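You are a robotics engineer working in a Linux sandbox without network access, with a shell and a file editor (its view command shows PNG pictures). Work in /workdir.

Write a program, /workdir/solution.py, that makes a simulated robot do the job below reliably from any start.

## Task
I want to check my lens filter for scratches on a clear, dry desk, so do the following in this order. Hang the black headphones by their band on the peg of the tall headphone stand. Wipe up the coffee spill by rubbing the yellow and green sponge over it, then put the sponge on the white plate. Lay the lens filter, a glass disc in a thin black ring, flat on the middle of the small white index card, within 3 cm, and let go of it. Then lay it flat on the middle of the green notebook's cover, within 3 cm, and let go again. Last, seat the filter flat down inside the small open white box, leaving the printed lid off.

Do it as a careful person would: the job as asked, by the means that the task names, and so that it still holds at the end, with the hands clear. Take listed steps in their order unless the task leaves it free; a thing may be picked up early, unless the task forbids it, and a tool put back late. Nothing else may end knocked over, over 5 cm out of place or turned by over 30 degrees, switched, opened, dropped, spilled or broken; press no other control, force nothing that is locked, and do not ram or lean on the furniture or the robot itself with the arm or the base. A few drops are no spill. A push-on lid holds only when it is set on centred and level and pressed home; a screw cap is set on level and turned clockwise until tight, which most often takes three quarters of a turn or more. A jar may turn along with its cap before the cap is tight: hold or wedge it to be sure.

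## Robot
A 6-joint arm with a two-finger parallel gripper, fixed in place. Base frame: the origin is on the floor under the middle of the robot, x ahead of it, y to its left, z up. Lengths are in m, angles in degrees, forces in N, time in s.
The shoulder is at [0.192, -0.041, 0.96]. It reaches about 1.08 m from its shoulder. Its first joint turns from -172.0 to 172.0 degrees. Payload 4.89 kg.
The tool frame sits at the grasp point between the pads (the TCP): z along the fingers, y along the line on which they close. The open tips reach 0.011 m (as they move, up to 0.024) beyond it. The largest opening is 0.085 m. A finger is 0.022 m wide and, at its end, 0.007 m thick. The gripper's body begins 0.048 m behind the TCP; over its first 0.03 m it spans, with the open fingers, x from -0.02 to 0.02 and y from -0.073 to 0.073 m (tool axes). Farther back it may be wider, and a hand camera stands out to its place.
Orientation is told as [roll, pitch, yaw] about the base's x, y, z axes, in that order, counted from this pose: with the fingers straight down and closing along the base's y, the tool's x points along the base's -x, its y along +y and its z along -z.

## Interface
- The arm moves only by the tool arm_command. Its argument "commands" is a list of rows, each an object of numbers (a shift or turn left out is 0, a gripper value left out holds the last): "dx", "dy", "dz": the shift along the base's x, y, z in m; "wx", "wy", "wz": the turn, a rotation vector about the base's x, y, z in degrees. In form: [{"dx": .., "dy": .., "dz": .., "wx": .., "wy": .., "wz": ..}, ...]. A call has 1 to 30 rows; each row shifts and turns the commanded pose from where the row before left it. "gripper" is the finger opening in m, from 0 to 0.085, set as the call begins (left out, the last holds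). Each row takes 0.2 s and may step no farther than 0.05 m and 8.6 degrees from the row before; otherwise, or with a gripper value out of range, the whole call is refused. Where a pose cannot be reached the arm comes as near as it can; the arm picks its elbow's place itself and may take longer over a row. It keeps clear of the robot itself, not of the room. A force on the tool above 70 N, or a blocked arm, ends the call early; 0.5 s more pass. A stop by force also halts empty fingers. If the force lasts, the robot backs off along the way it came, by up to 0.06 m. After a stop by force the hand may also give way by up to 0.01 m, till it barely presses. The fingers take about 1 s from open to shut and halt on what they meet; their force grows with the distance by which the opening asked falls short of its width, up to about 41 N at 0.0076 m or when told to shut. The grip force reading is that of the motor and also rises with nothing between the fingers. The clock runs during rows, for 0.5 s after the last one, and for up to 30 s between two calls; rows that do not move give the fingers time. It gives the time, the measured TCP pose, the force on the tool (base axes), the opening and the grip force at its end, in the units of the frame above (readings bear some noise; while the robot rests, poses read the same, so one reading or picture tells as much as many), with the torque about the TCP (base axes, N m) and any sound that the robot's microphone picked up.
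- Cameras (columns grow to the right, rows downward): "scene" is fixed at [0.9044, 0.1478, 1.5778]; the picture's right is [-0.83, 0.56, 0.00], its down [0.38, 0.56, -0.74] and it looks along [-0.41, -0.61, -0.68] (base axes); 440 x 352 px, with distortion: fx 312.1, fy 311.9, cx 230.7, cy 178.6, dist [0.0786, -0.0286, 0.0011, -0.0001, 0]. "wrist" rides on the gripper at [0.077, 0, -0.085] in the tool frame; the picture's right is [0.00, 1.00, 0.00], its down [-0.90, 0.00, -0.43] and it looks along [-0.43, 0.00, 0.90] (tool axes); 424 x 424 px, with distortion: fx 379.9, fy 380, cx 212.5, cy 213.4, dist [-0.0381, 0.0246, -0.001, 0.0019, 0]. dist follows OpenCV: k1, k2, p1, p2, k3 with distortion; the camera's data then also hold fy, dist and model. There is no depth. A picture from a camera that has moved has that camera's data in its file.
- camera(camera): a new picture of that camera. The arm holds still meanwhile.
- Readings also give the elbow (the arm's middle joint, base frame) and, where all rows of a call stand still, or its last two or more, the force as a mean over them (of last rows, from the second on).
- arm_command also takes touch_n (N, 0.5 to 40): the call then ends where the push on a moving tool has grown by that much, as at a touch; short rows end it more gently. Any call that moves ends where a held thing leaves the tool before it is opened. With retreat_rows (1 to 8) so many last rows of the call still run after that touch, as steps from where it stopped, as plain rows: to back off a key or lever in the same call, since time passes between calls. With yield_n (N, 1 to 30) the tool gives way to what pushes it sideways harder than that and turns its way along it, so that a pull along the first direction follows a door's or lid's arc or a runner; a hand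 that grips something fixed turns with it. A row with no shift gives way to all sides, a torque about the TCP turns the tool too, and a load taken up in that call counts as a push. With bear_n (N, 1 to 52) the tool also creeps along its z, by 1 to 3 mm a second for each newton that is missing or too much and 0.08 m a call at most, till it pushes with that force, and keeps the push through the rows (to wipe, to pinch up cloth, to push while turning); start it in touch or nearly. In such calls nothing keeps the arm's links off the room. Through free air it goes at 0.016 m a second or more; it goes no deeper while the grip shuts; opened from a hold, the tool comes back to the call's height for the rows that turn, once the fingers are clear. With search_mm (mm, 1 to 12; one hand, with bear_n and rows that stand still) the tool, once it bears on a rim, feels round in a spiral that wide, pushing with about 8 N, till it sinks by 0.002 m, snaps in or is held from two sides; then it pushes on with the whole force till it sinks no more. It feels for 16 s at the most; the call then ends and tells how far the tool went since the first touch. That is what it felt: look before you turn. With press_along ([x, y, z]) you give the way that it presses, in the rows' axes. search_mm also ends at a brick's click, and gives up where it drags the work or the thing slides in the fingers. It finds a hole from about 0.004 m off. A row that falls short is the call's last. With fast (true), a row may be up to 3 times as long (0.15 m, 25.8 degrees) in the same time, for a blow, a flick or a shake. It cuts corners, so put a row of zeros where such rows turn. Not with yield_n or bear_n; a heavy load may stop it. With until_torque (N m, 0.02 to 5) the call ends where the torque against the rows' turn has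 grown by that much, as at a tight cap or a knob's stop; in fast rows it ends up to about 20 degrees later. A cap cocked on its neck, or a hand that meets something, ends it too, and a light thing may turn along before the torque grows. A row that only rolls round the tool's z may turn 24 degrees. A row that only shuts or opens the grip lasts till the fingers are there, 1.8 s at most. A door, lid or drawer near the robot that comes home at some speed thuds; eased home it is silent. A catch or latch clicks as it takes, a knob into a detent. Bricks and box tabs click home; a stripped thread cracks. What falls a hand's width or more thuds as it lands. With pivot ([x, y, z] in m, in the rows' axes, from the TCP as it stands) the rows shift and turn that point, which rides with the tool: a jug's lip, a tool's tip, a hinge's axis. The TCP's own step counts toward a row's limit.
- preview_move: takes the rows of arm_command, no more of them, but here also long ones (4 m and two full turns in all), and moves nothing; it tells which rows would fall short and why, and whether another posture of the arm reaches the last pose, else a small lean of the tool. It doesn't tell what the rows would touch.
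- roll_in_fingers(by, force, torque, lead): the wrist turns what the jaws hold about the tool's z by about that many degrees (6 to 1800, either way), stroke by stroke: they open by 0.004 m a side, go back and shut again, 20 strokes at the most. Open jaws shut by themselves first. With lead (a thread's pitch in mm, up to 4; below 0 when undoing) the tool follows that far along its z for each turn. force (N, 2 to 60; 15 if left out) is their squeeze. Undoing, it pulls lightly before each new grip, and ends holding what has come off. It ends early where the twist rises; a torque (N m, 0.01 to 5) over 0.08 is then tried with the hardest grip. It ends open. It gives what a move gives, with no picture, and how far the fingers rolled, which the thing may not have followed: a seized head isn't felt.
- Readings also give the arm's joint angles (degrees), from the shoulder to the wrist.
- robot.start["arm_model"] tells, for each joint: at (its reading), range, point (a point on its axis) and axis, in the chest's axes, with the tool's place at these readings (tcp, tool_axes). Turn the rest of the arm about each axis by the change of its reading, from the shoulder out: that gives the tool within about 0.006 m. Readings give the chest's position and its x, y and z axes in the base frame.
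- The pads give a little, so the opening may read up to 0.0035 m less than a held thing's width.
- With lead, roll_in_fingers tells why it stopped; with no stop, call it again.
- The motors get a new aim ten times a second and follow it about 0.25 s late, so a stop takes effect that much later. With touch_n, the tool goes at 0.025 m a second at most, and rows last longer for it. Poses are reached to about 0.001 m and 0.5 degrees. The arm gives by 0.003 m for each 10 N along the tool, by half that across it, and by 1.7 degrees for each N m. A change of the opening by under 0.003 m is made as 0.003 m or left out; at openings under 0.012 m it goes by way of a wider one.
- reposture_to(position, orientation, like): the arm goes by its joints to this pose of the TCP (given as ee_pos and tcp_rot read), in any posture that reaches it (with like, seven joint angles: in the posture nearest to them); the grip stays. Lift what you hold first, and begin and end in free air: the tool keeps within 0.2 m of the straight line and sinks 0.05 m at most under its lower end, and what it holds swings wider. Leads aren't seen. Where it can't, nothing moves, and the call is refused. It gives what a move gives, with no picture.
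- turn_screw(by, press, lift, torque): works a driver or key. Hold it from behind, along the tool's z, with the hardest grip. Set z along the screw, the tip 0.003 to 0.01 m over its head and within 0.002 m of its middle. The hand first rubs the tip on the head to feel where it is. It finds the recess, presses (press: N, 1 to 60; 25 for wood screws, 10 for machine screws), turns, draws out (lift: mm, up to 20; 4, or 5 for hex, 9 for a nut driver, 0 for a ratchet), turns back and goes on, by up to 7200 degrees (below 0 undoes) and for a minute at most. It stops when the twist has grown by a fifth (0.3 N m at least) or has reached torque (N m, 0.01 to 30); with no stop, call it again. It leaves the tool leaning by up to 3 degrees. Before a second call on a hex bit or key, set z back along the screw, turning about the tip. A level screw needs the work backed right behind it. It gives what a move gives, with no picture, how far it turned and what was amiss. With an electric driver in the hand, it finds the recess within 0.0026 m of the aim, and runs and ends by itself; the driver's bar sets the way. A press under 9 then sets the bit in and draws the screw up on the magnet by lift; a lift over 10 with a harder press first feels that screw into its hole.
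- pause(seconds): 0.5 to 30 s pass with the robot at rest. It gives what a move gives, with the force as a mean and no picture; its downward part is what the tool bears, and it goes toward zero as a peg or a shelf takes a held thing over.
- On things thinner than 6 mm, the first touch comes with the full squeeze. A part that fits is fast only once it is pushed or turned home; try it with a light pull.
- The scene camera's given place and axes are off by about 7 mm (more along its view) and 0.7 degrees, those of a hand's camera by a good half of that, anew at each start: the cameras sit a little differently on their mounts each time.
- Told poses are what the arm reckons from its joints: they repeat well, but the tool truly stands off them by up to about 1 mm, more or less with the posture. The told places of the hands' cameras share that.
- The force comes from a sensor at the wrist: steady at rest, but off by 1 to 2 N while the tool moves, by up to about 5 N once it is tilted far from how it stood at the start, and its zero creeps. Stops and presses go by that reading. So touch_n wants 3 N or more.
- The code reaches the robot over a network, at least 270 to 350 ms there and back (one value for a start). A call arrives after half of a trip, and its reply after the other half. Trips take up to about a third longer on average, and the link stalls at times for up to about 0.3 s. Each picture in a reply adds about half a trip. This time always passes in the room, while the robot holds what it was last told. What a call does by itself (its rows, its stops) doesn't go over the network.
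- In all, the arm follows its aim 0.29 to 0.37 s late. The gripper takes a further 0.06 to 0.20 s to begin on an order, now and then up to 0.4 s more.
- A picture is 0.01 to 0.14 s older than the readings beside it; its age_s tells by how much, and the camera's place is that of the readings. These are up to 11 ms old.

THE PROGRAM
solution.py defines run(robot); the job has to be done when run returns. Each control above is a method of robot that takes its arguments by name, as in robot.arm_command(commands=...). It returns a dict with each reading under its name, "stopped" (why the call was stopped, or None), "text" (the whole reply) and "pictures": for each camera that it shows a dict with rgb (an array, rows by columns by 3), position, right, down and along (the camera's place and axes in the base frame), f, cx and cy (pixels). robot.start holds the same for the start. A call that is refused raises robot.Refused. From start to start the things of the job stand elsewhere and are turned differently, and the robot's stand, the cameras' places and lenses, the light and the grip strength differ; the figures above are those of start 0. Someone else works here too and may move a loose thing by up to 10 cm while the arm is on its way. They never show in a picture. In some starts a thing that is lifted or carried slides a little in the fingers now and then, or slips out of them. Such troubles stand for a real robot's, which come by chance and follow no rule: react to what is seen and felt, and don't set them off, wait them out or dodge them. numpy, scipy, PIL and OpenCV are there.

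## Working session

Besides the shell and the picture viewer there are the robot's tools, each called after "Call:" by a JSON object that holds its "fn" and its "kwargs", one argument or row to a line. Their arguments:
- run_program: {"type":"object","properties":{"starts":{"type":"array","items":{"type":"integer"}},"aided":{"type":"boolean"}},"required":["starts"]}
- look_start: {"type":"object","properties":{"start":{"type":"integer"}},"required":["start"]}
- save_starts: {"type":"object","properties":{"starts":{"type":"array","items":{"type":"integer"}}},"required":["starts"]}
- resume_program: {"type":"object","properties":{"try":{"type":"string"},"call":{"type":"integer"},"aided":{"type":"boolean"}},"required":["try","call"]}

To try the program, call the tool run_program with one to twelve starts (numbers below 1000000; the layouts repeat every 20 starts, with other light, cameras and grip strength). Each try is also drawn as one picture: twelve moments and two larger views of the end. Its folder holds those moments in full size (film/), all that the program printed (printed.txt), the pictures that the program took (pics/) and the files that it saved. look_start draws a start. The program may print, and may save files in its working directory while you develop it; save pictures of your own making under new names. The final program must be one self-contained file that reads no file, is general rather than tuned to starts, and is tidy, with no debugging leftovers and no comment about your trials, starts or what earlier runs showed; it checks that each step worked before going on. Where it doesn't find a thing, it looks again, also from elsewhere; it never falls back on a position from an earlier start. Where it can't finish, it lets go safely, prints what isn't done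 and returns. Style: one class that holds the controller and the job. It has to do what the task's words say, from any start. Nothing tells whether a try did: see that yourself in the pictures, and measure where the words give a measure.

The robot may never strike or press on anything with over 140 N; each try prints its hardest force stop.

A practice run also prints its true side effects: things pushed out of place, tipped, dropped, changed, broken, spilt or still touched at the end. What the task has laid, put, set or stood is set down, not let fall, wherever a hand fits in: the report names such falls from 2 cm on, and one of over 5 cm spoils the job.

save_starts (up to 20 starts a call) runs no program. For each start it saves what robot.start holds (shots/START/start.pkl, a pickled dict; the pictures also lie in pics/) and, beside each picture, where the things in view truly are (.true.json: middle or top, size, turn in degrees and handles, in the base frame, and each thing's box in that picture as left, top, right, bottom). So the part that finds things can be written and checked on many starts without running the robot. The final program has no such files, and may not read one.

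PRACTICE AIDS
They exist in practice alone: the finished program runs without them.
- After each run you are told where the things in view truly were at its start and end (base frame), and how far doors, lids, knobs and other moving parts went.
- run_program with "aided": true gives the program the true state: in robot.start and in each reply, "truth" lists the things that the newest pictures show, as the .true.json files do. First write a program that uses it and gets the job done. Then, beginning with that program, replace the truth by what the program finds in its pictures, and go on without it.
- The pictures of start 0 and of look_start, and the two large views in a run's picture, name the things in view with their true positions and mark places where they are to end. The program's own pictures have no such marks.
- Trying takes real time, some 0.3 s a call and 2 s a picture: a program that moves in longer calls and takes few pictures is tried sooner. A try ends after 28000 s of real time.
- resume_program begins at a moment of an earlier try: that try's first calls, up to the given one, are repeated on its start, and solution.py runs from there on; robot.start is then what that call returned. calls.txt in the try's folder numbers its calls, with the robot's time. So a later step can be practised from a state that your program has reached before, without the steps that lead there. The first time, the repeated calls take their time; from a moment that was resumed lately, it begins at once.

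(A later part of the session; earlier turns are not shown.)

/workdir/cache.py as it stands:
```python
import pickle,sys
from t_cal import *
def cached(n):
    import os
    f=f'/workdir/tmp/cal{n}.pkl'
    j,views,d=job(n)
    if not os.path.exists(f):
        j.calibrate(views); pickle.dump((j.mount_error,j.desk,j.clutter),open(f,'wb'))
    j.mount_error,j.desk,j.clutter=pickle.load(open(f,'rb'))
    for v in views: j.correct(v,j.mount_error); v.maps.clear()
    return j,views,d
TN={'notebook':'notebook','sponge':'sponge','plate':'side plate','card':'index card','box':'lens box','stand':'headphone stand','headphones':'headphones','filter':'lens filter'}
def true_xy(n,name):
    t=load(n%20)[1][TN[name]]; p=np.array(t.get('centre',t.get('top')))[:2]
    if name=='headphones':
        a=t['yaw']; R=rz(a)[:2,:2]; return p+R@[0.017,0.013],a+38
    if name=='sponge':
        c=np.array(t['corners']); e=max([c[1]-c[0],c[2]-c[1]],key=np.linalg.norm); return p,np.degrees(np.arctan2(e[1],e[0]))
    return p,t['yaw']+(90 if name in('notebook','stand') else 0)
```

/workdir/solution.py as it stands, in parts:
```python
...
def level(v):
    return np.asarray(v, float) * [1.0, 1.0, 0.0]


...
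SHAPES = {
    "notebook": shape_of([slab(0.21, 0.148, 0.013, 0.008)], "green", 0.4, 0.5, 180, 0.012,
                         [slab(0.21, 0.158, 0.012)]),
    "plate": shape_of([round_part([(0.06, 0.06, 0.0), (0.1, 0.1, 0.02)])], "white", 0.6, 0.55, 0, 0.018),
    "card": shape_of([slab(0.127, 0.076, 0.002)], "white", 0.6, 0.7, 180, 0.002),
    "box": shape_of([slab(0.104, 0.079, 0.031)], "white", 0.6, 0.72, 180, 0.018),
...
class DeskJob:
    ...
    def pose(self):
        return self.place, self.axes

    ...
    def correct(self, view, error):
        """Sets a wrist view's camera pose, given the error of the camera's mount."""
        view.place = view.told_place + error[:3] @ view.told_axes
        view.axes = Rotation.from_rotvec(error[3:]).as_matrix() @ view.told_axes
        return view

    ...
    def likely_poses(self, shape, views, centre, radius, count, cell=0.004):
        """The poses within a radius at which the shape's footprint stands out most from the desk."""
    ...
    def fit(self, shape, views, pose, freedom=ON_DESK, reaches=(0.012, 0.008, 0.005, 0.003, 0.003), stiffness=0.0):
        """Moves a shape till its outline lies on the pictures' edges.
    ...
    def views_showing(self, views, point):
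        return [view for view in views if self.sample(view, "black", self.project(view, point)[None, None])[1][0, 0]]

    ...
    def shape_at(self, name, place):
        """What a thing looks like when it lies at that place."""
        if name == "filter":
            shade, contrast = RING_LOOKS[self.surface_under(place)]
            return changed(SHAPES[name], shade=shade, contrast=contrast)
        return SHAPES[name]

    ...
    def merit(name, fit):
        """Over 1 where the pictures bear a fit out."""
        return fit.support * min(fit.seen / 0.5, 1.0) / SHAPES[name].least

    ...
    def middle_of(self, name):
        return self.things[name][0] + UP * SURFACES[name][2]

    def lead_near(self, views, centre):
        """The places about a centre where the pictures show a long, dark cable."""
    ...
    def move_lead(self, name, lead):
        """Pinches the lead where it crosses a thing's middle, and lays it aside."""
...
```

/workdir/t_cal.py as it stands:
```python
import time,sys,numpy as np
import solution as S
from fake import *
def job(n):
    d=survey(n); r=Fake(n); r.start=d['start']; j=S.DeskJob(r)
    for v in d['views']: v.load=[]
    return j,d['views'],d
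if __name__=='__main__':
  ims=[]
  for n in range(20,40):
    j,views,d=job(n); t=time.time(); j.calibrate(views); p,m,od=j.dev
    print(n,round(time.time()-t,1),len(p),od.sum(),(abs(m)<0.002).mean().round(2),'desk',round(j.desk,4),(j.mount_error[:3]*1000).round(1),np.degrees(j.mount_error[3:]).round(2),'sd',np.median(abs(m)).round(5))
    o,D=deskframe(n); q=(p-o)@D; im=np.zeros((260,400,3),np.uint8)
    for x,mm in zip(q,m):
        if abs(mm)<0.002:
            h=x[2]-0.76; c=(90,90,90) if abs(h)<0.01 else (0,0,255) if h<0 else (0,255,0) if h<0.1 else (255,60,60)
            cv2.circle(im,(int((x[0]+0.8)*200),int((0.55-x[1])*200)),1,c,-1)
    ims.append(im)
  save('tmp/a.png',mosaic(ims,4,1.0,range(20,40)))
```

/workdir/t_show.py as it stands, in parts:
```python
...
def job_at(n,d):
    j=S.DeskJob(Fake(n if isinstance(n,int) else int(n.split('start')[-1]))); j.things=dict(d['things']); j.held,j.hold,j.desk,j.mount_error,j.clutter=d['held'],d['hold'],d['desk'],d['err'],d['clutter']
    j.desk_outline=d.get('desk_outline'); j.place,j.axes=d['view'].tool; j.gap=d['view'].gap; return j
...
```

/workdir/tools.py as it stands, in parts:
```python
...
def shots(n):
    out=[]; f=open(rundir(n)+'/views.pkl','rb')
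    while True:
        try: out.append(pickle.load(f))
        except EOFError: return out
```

```bash
cd /workdir; cat > t_dbg2.py <<'E'
from cache import *
from t_show import job_at
n=119; D=shots(n); d=D[-1]; j=job_at(n,d); V=[j.correct(x['view'],d['err']) for x in D[:9]]
for v in V: v.maps={}
print(j.desk, {k:np.linalg.norm(p[0][:2]-true_xy(n,k)[0]).round(3) for k,p in j.things.items()})
for k,p in j.things.items(): f=j.fit(j.shape_at(k,p[0]),j.views_showing(V,p[0]),p); print(k,round(float(j.merit(k,f)),2),end=' ')
p,yaw=true_xy(n,'stand'); pose=(np.r_[p,j.desk],rz(yaw)); sh=S.SHAPES['stand']
print([np.linalg.norm(q[0][:2]-p).round(3) for q in j.likely_poses(sh,V,S.level(j.shoulder)+S.UP*j.desk,1.1,12)])
f=j.fit(sh,j.views_showing(V,pose[0]),pose); print(f.support,f.seen)
v=V[6]; print(v.rgb[160:170,205:215].mean((0,1)),v.rgb[200:220,230:250].mean((0,1)))
n=101; D=shots(n); d=D[-1]; j=job_at(n,d); lead=j.lead_near([d['view']],j.middle_of('card')); print(len(lead))
import solution
old=j.clearance
def cl(*a,**k): r=old(*a,**k); print(np.round(r*1000).astype(int)[:24]); return r
j.clearance=cl; j.travel=lambda *a,**k: print('travel')
j.move_lead('card',lead)
E
python t_dbg2.py
```

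```text
0.761315669501778 {'notebook': np.float64(0.003), 'plate': np.float64(0.001), 'card': np.float64(0.002), 'box': np.float64(0.001), 'sponge': np.float64(0.002), 'headphones': np.float64(0.004), 'filter': np.float64(0.001)}Traceback (most recent call last):
  File "/workdir/t_dbg2.py", line 6, in <module>
    for k,p in j.things.items(): f=j.fit(j.shape_at(k,p[0]),j.views_showing(V,p[0]),p); print(k,round(float(j.merit(k,f)),2),end=' ')
                                   ~~~~~^^^^^^^^^^^^^^^^^^^^^^^^^^^^^^^^^^^^^^^^^^^^^^
  File "/workdir/solution.py", line 1555, in _fit2
    _say('  fit', w + ('' if w != 'still_there' else ' ' * 0),  round(float(f.support), 2), round(float(f.seen), 2), 'shift', np.round(within(a[2], f.pose[0]) * 1000, 1), 'turn', np.round(turn_of(a[2][1].T @ f.pose[1]), 1), _sys._getframe(1).f_locals.get('name', ''), _sys._getframe(2).f_code.co_name)
                                                                                                                                                                                                                                                                            ~~~~~~~~~~~~~~^^^
ValueError: call stack is not deep enough
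```

```bash
cd /workdir; ls; cat build.sh; wc -l src/*.py; cat t_dbg2.py
```

```text
__pycache__
audit.py
base.py
build.sh
cache.py
dev.py
e1.py
e2.py
e3.py
e4.py
ed.py
fake.py
fit1.py
fit2.py
hull.py
log.txt
pics
runs
shots
solution.py
src
start0
stub.py
t_before.py
t_cal.py
t_crop.py
t_dbg.py
t_dbg2.py
t_fil.py
t_find.py
t_fp.py
t_left.py
t_plan.py
t_ring.py
t_show.py
t_spill.py
t_st.py
t_sv.py
tmp
tools.py
views.pkl
#!/bin/bash
# usage: build.sh [devfile]  -> solution.py
cd /workdir; cat src/*.py > solution.py; [ -n "$1" ] && cat "$@" >> solution.py; python -m py_compile solution.py && wc -l solution.py
  131 src/00_head.py
  114 src/10_shapes.py
  200 src/20_arm.py
  107 src/30_cam.py
  100 src/35_calib.py
  247 src/40_find.py
   87 src/50_hand.py
  177 src/60_head.py
  165 src/70_wipe.py
  150 src/80_filter.py
   40 src/90_job.py
 1518 total
from cache import *
from t_show import job_at
n=119; D=shots(n); d=D[-1]; j=job_at(n,d); V=[j.correct(x['view'],d['err']) for x in D[:9]]
for v in V: v.maps={}
print(j.desk, {k:np.linalg.norm(p[0][:2]-true_xy(n,k)[0]).round(3) for k,p in j.things.items()})
for k,p in j.things.items(): f=j.fit(j.shape_at(k,p[0]),j.views_showing(V,p[0]),p); print(k,round(float(j.merit(k,f)),2),end=' ')
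p,yaw=true_xy(n,'stand'); pose=(np.r_[p,j.desk],rz(yaw)); sh=S.SHAPES['stand']
print([np.linalg.norm(q[0][:2]-p).round(3) for q in j.likely_poses(sh,V,S.level(j.shoulder)+S.UP*j.desk,1.1,12)])
f=j.fit(sh,j.views_showing(V,pose[0]),pose); print(f.support,f.seen)
v=V[6]; print(v.rgb[160:170,205:215].mean((0,1)),v.rgb[200:220,230:250].mean((0,1)))
n=101; D=shots(n); d=D[-1]; j=job_at(n,d); lead=j.lead_near([d['view']],j.middle_of('card')); print(len(lead))
import solution
old=j.clearance
def cl(*a,**k): r=old(*a,**k); print(np.round(r*1000).astype(int)[:24]); return r
j.clearance=cl; j.travel=lambda *a,**k: print('travel')
j.move_lead('card',lead)
```

```bash
cd /workdir; cat src/00_head.py src/10_shapes.py src/20_arm.py
```

```text
"""Hang up the headphones, wipe up the spill, and take the lens filter to card, notebook and box."""
import itertools
from types import SimpleNamespace as Record

import cv2
import numpy as np
from scipy.optimize import least_squares
from scipy.spatial import ConvexHull, cKDTree
from scipy.spatial.transform import Rotation

UP = np.array([0.0, 0.0, 1.0])
FINGERS_DOWN = np.diag([-1.0, 1.0, -1.0])
ROW_KEYS = ("dx", "dy", "dz", "wx", "wy", "wz")

# The arm's links (m) and the joint ranges that keep it clear of itself and its mast (degrees).
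UPPER_ARM, FOREARM, SIDE_OFFSET, WRIST_LINK, TOOL_LENGTH = 0.425, 0.392, 0.134, 0.1, 0.242
JOINT_LOW = np.array([-109.5, -50.0, 12.0, -55.0, 25.0, -170.0])
JOINT_HIGH = np.array([165.0, 100.0, 156.0, 268.0, 155.0, 170.0])
OPEN = 0.085

# The wrist camera in the tool frame: its place and its right, down and viewing axes.
CAMERA_PLACE = np.array([0.077, 0.0, -0.085])
CAMERA_AXES = np.array([[0.0, 1.0, 0.0], [-0.9027, 0.0, -0.4303], [-0.4303, 0.0, 0.9027]])

USUAL_DESK_HEIGHT = 0.75


def unit(v):
    v = np.asarray(v, float)
    return v / np.maximum(np.linalg.norm(v, axis=-1, keepdims=True), 1e-12)


def dot(a, b):
    return np.sum(a * b, axis=-1)


def turn(vector):
    """The rotation matrix of a rotation vector in degrees."""
    return Rotation.from_rotvec(np.array(vector, float), degrees=True).as_matrix()


def turn_of(matrix):
    return Rotation.from_matrix(matrix).as_rotvec(degrees=True)


def heading(degrees):
    a = np.radians(degrees)
    return np.stack([np.cos(a), np.sin(a), np.zeros_like(a)], axis=-1)


def bearing(v):
    return np.degrees(np.arctan2(v[..., 1], v[..., 0]))


def level(v):
    return np.asarray(v, float) * [1.0, 1.0, 0.0]


def axes_from(z, x):
    """Right-handed axes (as columns) with the given z, and x as near as may be to the given x."""
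    z, x = np.broadcast_arrays(unit(z), np.asarray(x, float))
    x = unit(x - z * dot(x, z)[..., None])
    return np.stack([x, np.cross(z, x), z], axis=-1)


def placed(pose, points):
    """Points given in a frame (place, axes), told in that frame's parent."""
    return np.asarray(points, float) @ pose[1].T + pose[0]


def within(pose, points):
    return (np.asarray(points, float) - pose[0]) @ pose[1]


def compose(outer, inner):
    """A pose that is given within another, told in that one's parent; either may be a stack of poses."""
    return outer[0] + (outer[1] @ np.asarray(inner[0], float)[..., None])[..., 0], outer[1] @ inner[1]


def zip_poses(poses):
    return np.array([pose[0] for pose in poses]), np.array([pose[1] for pose in poses])


def picked(poses, index):
    return poses[0][index], poses[1][index]


def inverse(pose):
    return -pose[0] @ pose[1], pose[1].T


def grid(*values):
    """All combinations of the values, one array for each argument."""
    return [g.ravel() for g in np.meshgrid(*[np.asarray(v, float) for v in values], indexing="ij")]


def thinned(points, cell):
    """One of the points for each cell that they fill."""
    return points[np.unique(np.round(points / cell), axis=0, return_index=True)[1]]


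def grown(points, by):
    """The points, each with a level ring of others round it."""
    return np.vstack([points] + [points + by * heading(side) for side in np.arange(0.0, 360.0, 45.0)])


def distances(points, others, most):
    """How far each point is from the nearest of the others, up to a limit."""
    tree = cKDTree(others, balanced_tree=False, compact_nodes=False)
    return np.minimum(tree.query(points, distance_upper_bound=most)[0], most)


def inside_by(outline, points):
    """Seen from above: how far points lie inside the convex hull of other points."""
    sides = ConvexHull(outline[:, :2]).equations
    return -np.max(points[..., :2] @ sides[:, :2].T + sides[:, 2], axis=-1)


def disc(width):
    return cv2.getStructuringElement(cv2.MORPH_ELLIPSE, (width, width))


def raised(pose, by):
    return pose[0] + by * UP, pose[1]


def backed(pose, by):
    """A tool pose drawn back along the fingers."""
    return pose[0] - by * pose[1][..., 2], pose[1]


def slab(length, width, height, foot=0.0):
    return np.stack(grid([-length / 2, length / 2], [-width / 2, width / 2], [foot, height]), axis=-1)


def round_part(rings, axes=np.eye(3), centre=(0.0, 0.0, 0.0)):
    """The corners of a convex body of elliptic rings, each given as two radii and a place along z."""
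    circle = heading(np.arange(0.0, 360.0, 15.0))
    return np.vstack([circle * [a, b, 0] + z * UP for a, b, z in rings]) @ axes.T + centre


def band_point(angle):
    """The middle of the lying headphones' band, and its direction, at an angle from its crown."""
    def point(a):
        return heading(a) * np.interp(a, *BAND[:, [0, 1]].T)[..., None] + UP * np.interp(a, *BAND[:, [0, 2]].T)[..., None]
    angle = np.asarray(angle, float)
    return point(angle), unit(point(angle + 8) - point(angle - 8))


def cup_pose(cup):
    """An ear cup's middle and its axes: x along its length, y up, z through its faces."""
    return cup[:3], turn(UP * cup[3]) @ turn([90, 0, 0])


def headphone_parts():
    parts = []
    for first, last, steps, thickness, width in BAND_SECTIONS:
        middle, along = band_point(np.linspace(first, last, steps + 1))
        across = unit(np.cross(along, UP))
        corners = np.stack([middle + across * thickness * a + np.cross(across, along) * width * b
                            for a in (-0.5, 0.5) for b in (-0.5, 0.5)], axis=1)
        parts += [np.vstack(corners[i:i + 2]) for i in range(steps)]
    for cup in CUPS:
        rings = [(0.056 * size, 0.0425 * size, -np.sign(cup[1]) * out)
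                 for size, out in ((0.88, -0.0207), (1.0, -0.016), (1.0, 0.0097), (0.69, 0.0207))]
        parts.append(round_part(rings, cup_pose(cup)[1], cup[:3]))
    return parts


# The lying headphones, x toward the band's crown. Band: angle, radius and height of its middle line;
# its bare and padded sections: angles, pieces, thickness and width; cups: middle and heading;
# crown: the place that rests on the peg, with x upward when they hang and z across the band.
BAND = np.array([[-95, 0.090, 0.044], [-70, 0.093, 0.037], [-50, 0.086, 0.028], [-20, 0.084, 0.018],
                 [0, 0.082, 0.015], [20, 0.078, 0.016], [45, 0.074, 0.022], [65, 0.073, 0.030], [95, 0.092, 0.036]])
BAND_SECTIONS = [(-92, -53, 3, 0.004, 0.025), (-53, 64, 9, 0.0155, 0.03), (64, 92, 3, 0.004, 0.025)]
CUPS = np.array([[-0.047, -0.056, 0.0426, -21.3], [-0.0556, 0.0574, 0.0417, 13.6]])
CROWN = np.array([0.075, 0.0, 0.016]), turn([0, 0, 4]) @ turn([0, 12, 0])

# The stand, x from the peg's free end toward the post.
PEG_HEIGHT, PEG_RADIUS, PEG_END, POST_PLACE = 0.265, 0.011, -0.04, 0.04
ALONG_X = turn([0, 90, 0])
STAND_FOOT = round_part([(0.065, 0.065, 0.0), (0.065, 0.065, 0.01)])
STAND_POST = round_part([(0.007, 0.007, 0.01), (0.007, 0.007, 0.255)], centre=(POST_PLACE, 0, 0))
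STAND_PEG = round_part([(PEG_RADIUS, PEG_RADIUS, x) for x in (PEG_END, 0.046)], ALONG_X, UP * PEG_HEIGHT)
STAND_LIP = round_part([(0.0157, 0.0157, x) for x in (PEG_END, PEG_END + 0.003)], ALONG_X, UP * (PEG_HEIGHT + 0.002))

# Weights on the logarithms of red, green and blue that make a colour stand out from the wooden desk.
SHADES = {"green": (-1, 1, 0), "white": (-1, 0, 2), "black": (-2, 0, 1), "dark": (-0.6, -0.9, 0.5),
          "brown": (0.6, 0, -1), "not green": (0.5, -2, 0.5)}

# The small motions (m, degrees) by which a fit may move a thing that lies on the desk.
ON_DESK = np.diag([0.001] * 3 + [0.5] * 3)[[0, 1, 5]]


def skin(parts, spacing=0.01):
    """Points all over the faces of convex parts."""
    points = []
    for a, b, c in np.vstack([part[ConvexHull(part).simplices] for part in parts]):
        steps = np.linspace(0, 1, 2 + int(np.linalg.norm([b - a, c - a, c - b], axis=1).max() / spacing))
        u, v = grid(steps, steps)
        points.append((a + np.outer(u, b - a) + np.outer(v, c - a))[u + v < 1.001])
    return thinned(np.vstack(points), 0.6 * spacing)


def changed(record, **changes):
    return Record(**{**vars(record), **changes})


def shape_of(parts, shade, contrast, least, turns, height, more=()):
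    """What a thing looks like, in a frame under its middle.

    Its convex parts, their shade and its usual step at their edge, the least share of the outline that
    pictures have to bear out, the range of turns that differ, its mean height and parts of other shades.
    """
    return Record(parts=parts, shade=shade, contrast=contrast, least=least, turns=turns, height=height,
                  body=[*parts, *more], skin=skin([*parts, *more]))


SHAPES = {
    "notebook": shape_of([slab(0.21, 0.148, 0.013, 0.008)], "green", 0.4, 0.5, 180, 0.012,
                         [slab(0.21, 0.158, 0.012)]),
    "plate": shape_of([round_part([(0.06, 0.06, 0.0), (0.1, 0.1, 0.02)])], "white", 0.6, 0.55, 0, 0.018),
    "card": shape_of([slab(0.127, 0.076, 0.002)], "white", 0.6, 0.7, 180, 0.002),
    "box": shape_of([slab(0.104, 0.079, 0.031)], "white", 0.6, 0.72, 180, 0.018),
    "sponge": shape_of([slab(0.089, 0.061, 0.032, 0.024)], "green", 0.35, 0.6, 180, 0.03,
                       [slab(0.089, 0.061, 0.024)]),
    "stand": shape_of([STAND_FOOT, STAND_PEG, STAND_LIP], "black", 0.6, 0.55, 0, 0.008, [STAND_POST]),
    "headphones": shape_of(headphone_parts(), "black", 0.6, 0.4, 360, 0.035),
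    "filter": shape_of([round_part([(0.03, 0.03, 0.0), (0.03, 0.03, 0.007)])], "dark", 0.45, 0.7, 0, 0.004),
}
LIP = shape_of([STAND_LIP], "black", 0.6, 0.55, 0, PEG_HEIGHT)
CUP_SKIN = skin(SHAPES["headphones"].parts[-2:])
BAND_OPENING, CUP_OPENING, SPONGE_OPENING, FILTER_OPENING, LEAD_OPENING = 0.044, 0.075, 0.08, 0.075, 0.028
SPONGE_SIZE = np.array([0.089, 0.061])
CARRY_RISE = 0.12

# What other things may lie on: the half sizes of the surface, and its height over the desk.
SURFACES = {"notebook": (0.105, 0.074, 0.013), "card": (0.0635, 0.038, 0.002),
            "box": (0.049, 0.0365, 0.0035), "plate": (0.07, 0.07, 0.006)}

# The shade in which the filter's ring stands out from what lies under it, and by what step.
RING_LOOKS = {None: ("black", 0.5), "notebook": ("not green", 0.45), "card": ("dark", 0.5), "box": ("dark", 0.18),
              "plate": ("dark", 0.5)}


class DeskJob:
    """The controller and the job. A pose is a pair: a place and a matrix whose columns are axes."""

    def __init__(self, robot):
        self.robot = robot
        self.read(robot.start)
        self.shoulder = np.array(robot.start["chest position"]) + robot.start["arm_model"]["point"][0]
        self.desk = USUAL_DESK_HEIGHT
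        self.mount_error = np.zeros(6)
        self.features = self.clutter = self.desk_outline = np.zeros((0, 3))
        self.things, self.spill = {}, None
        self.held = self.hold = self.held_gap = None

    # ------------------------------------------------------------------ arm model

    def read(self, reply):
        self.reply = reply
        self.place = np.array(reply["ee_pos"], float)
        self.axes = Rotation.from_euler("xyz", reply["tcp_rot"], degrees=True).as_matrix() @ FINGERS_DOWN
        self.gap = float(reply["finger_gap"])
        self.force = np.array(reply["contact_force"], float)
        return reply

    @property
    def pose(self):
        return self.place, self.axes

    def arm_plane(self, place, along):
        """The arm's forward and left directions, and the wrist link's, for tools pointing along."""
        wrist = place - TOOL_LENGTH * along - self.shoulder
        radius = np.maximum(np.hypot(wrist[..., 0], wrist[..., 1]), SIDE_OFFSET + 1e-3)
        forward = heading(bearing(wrist) - np.degrees(np.arcsin(SIDE_OFFSET / radius)))
        left = np.cross(UP, forward)
        return forward, left, unit(np.cross(along, left))

    def posture(self, place, axes):
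        """Inverse kinematics, elbow up, for any number of tool poses; spare: degrees left to the nearest limit."""
        along, tool_x = axes[..., 2], axes[..., 0]
        forward, left, link = self.arm_plane(place, along)
        wrist = place - TOOL_LENGTH * along
        arm = wrist - WRIST_LINK * link - self.shoulder
        out, high = dot(arm, forward), arm[..., 2]
        bend = np.arccos(np.clip((out ** 2 + high ** 2 - UPPER_ARM ** 2 - FOREARM ** 2)
                                 / (2 * UPPER_ARM * FOREARM), -1, 1))
        lean = np.arctan2(out, high) - np.arctan2(FOREARM * np.sin(bend), UPPER_ARM + FOREARM * np.cos(bend))
        link_lean = (np.arctan2(dot(link, forward), link[..., 2]) + np.pi / 2) % (2 * np.pi) - np.pi / 2
        joints = np.degrees(np.stack([
            np.arctan2(forward[..., 1], forward[..., 0]), lean, bend, lean + bend + np.pi / 2 - link_lean,
            np.arccos(np.clip(dot(along, left), -1, 1)),
            np.arctan2(dot(np.cross(tool_x, link), along), -dot(tool_x, link))], axis=-1))
        past_mast = joints[..., 0] - JOINT_LOW[0] - 80 * np.maximum(0.33 - out, 0)
        spare = np.minimum(joints - JOINT_LOW, JOINT_HIGH - joints).min(axis=-1)
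        return Record(
            joints=joints, left=left, link=link, wrist=wrist,
            elbow=self.shoulder + UPPER_ARM * (np.sin(lean)[..., None] * forward + np.cos(lean)[..., None] * UP),
            forearm_end=self.shoulder + out[..., None] * forward + high[..., None] * UP,
            spare=np.min([spare, past_mast, 200 * (out - 0.12)], axis=0))

    def axes_with_roll(self, place, along, roll):
        """The tool's axes when it points along and the last joint stands at roll."""
        link = self.arm_plane(place, along)[2]
        a = np.radians(roll)[..., None]
        return axes_from(along, -(link * np.cos(a) + np.cross(along, link) * np.sin(a)))

    @staticmethod
    def tip_length(gap):
        """How far the finger tips reach beyond the TCP at this opening."""
        return float(np.interp(gap, [0.0, 0.015, 0.04, 0.058, 0.067, 0.075, 0.085],
                               [0.0245, 0.0245, 0.0225, 0.0188, 0.0166, 0.0144, 0.011]))

    def hand_balls(self, gap):
        """Balls (x, y, z, radius) in the tool frame that cover the fingers (the first six), hand and camera."""
        pairs = [(gap / 2 + 0.004, self.tip_length(gap) - 0.011, 0.011), (gap / 2 + 0.008, -0.012, 0.013),
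                 (gap / 2 + 0.016, -0.036, 0.017), (0.032 + gap / 4, -0.066, 0.022)]
        return np.array([(0, side * y, z, radius) for y, z, radius in pairs for side in (-1, 1)]
                        + [(0, 0, -0.085, 0.04), (0.05, 0, -0.11, 0.025), (0.08, 0, -0.097, 0.032)])

    def arm_balls(self, arm, along):
        """Centres and radii of balls that cover the links from the elbow to the flange."""
        centres = [arm.elbow + f * (arm.forearm_end - arm.elbow) for f in (0, 0.25, 0.5, 0.7, 0.85)]
        centres += [arm.forearm_end + d * arm.left for d in (-0.015, 0.06)]
        centres += [arm.wrist - d * arm.link for d in (0.11, 0.055)]
        centres += [arm.wrist + d * along for d in (-0.02, 0.04, 0.1)]
        return np.stack(centres, axis=-2), np.array([0.06] + [0.043] * 4 + [0.056] * 3 + [0.049] * 2 + [0.043] * 2)

    def load_balls(self, name=None, hold=None):
        """Balls in the tool frame that cover a thing held in that way, or else what is held now."""
        name, hold = (name, hold) if name else (self.held, self.hold)
        if not name:
            return None
        points = placed(hold, thinned(SHAPES[name].skin, 0.03))
        return np.c_[points, np.full(len(points), 0.004 if name == "filter" else 0.012)]

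    def obstacle_points(self, skip=(), clutter=True):
        points = [placed(pose, SHAPES[name].skin) for name, pose in self.things.items()
                  if name not in skip and name != self.held]
        return np.vstack([self.clutter if clutter else np.zeros((0, 3)), *points])

    def clearance(self, place, axes, gap=None, load=None, skip=()):
        """The least distance of arm, hand and load (balls in the tool frame) from what stands about.

        It is negative for poses out of reach. Nearness to the desk does not count for the fingers.
        """
        place, axes = np.reshape(place, (-1, 3)), np.reshape(axes, (-1, 3, 3))
        arm = self.posture(place, axes)
        centres, radii = self.arm_balls(arm, axes[..., 2])
        least = np.min(centres[..., 2] - radii, axis=-1) - (self.desk + 0.02)
        balls = self.hand_balls(self.gap if gap is None else gap)
        if load is not None:
            balls = np.vstack([balls, load])
        centres = np.concatenate([centres, place[:, None] + balls[:, :3] @ axes.transpose(0, 2, 1)], axis=1)
        radii = np.r_[radii, balls[:, 3]]
        over_desk = (centres[..., 2] - radii - self.desk)[:, len(radii) - len(balls):]
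        least = np.minimum(least, np.delete(over_desk, np.s_[:6], axis=1).min(axis=1))
        points = self.obstacle_points(skip)
        if len(points):
            distance = distances(centres, points, 0.12)
            least = np.minimum(least, np.min(distance - radii, axis=-1))
        return np.minimum(least, np.where(arm.spare >= 0, 0.06, 0.01 * (arm.spare - 1)))

    # ------------------------------------------------------------------ motion

    def between(self, start, end, step, swing):
        """Poses on a straight line, the tool turning the way that its last joint allows."""
        ends = self.posture(*zip_poses([start, end])).joints
        angle = np.degrees(np.arccos(np.clip(start[1][:, 2] @ end[1][:, 2], -1, 1)))
        count = max(np.linalg.norm(end[0] - start[0]) / step, angle / swing, 1)
        while True:
            f = np.linspace(0, 1, int(np.ceil(count)) + 1)
            places = start[0] + f[:, None] * (end[0] - start[0])
            along = unit(start[1][:, 2] + f[:, None] * (end[1][:, 2] - start[1][:, 2]))
            axes = self.axes_with_roll(places, along, ends[0, 5] + f * (ends[1, 5] - ends[0, 5]))
            largest = np.linalg.norm(turn_of(axes[1:] @ axes[:-1].transpose(0, 2, 1)), axis=-1).max()
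            if largest <= swing or count > 200:
                return places[1:], axes[1:]
            count = np.ceil(count) * min(largest / swing, 2.0) + 0.5

    def through(self, poses, step=0.04, swing=7.5):
        legs = [self.between(a, b, step, swing) for a, b in zip(poses, poses[1:])]
        return np.vstack([leg[0] for leg in legs]), np.vstack([leg[1] for leg in legs])

    def command(self, rows, **options):
        """Sends rows of six numbers; tells whether they all ran."""
        for first in range(0, len(rows), 30):
            commands = [dict(zip(ROW_KEYS, map(float, row))) for row in rows[first:first + 30]]
            reply = self.read(self.robot.arm_command(commands=commands, **options))
            if self.load_is_lost() or reply["stopped"] or "out of reach" in reply["text"]:
                return False
        return True

    def follow(self, poses, step=0.04, swing=7.5, **options):
        """Moves through the poses on straight lines; tells whether nothing stopped the arm."""
        places, axes = self.through([self.pose, *poses], step, swing)
        places, axes = np.vstack([self.place, places]), np.vstack([self.axes[None], axes])
        rows = np.hstack([np.diff(places, axis=0), turn_of(axes[1:] @ axes[:-1].transpose(0, 2, 1))])
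        return self.command(rows, **options)

    def shift(self, by, step=0.02, **options):
        return self.follow([(self.place + by, self.axes)], step, **options)

    def grip(self, gap):
        self.command(np.zeros((4, 6)), gripper=float(np.clip(gap, 0.0, OPEN)))

    def leave_mast(self):
        """Swings the arm away from its mast if it stands too close to fold."""
        short = JOINT_LOW[0] + 1.5 - self.posture(*self.pose).joints[0]
        if short > 0:
            swing = turn(UP * short)
            self.follow([(self.shoulder + swing @ (self.place - self.shoulder), swing @ self.axes)], touch_n=10)

    def leeway(self, poses, gap=None, load=None, skip=()):
        """By how much the room along a way exceeds what is wanted: 3 cm, or less close to tight ends."""
        room = self.clearance(*self.through([poses[0], *poses], 0.015, 5.0), gap, load, skip)
        easing = 0.002 * np.arange(len(room)) - 0.004
        return np.min(room - np.minimum(0.03, np.minimum(room[0] + easing, room[-1] + easing[::-1]))), room

    def route(self, start, goal, load=None, skip=()):
        """Waypoints to the goal: straight if there is room, else raised or drawn in toward the robot."""
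        best = -np.inf, None
        for rise, draw_in in [(0, 0), (0.04, 0), (0, 0.08), (0.08, 0), (0.08, 0.08), (0, 0.16), (0.16, 0.08),
                              (0.08, 0.16), (0.2, 0.2), (0.3, 0.12), (0.1, 0.28), (0.3, 0.28)]:
            vias = []
            for place, axes in (start, goal):
                out = level(place - self.shoulder)
                via = place - unit(out) * np.clip(np.linalg.norm(out) - 0.4, 0, draw_in)
                via[2] = max(place[2], min(place[2] + rise, self.desk + 0.45))
                vias.append((via, axes))
            for poses in ([vias[0], goal], [vias[1], goal], [*vias, goal]) if rise or draw_in else ([goal],):
                leeway, room = self.leeway([start, *poses], load=load, skip=skip)
                if leeway >= 0 and room[-1] > 0:
                    return poses
                if leeway > best[0] and room[-1] > 0 and room.min() > min(0.012, room[0] - 0.004, room[-1] - 0.004):
                    best = leeway, poses
        return best[1]

    def travel(self, goal, skip=(), **options):
        """Moves to a pose with whatever is held; tells whether it got there."""
        poses = self.route(self.pose, goal, self.load_balls(), skip)
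        pace = (0.025, 5.0) if self.held else (0.04, 7.5)
        return poses is not None and self.follow(poses, *pace, **options)
```

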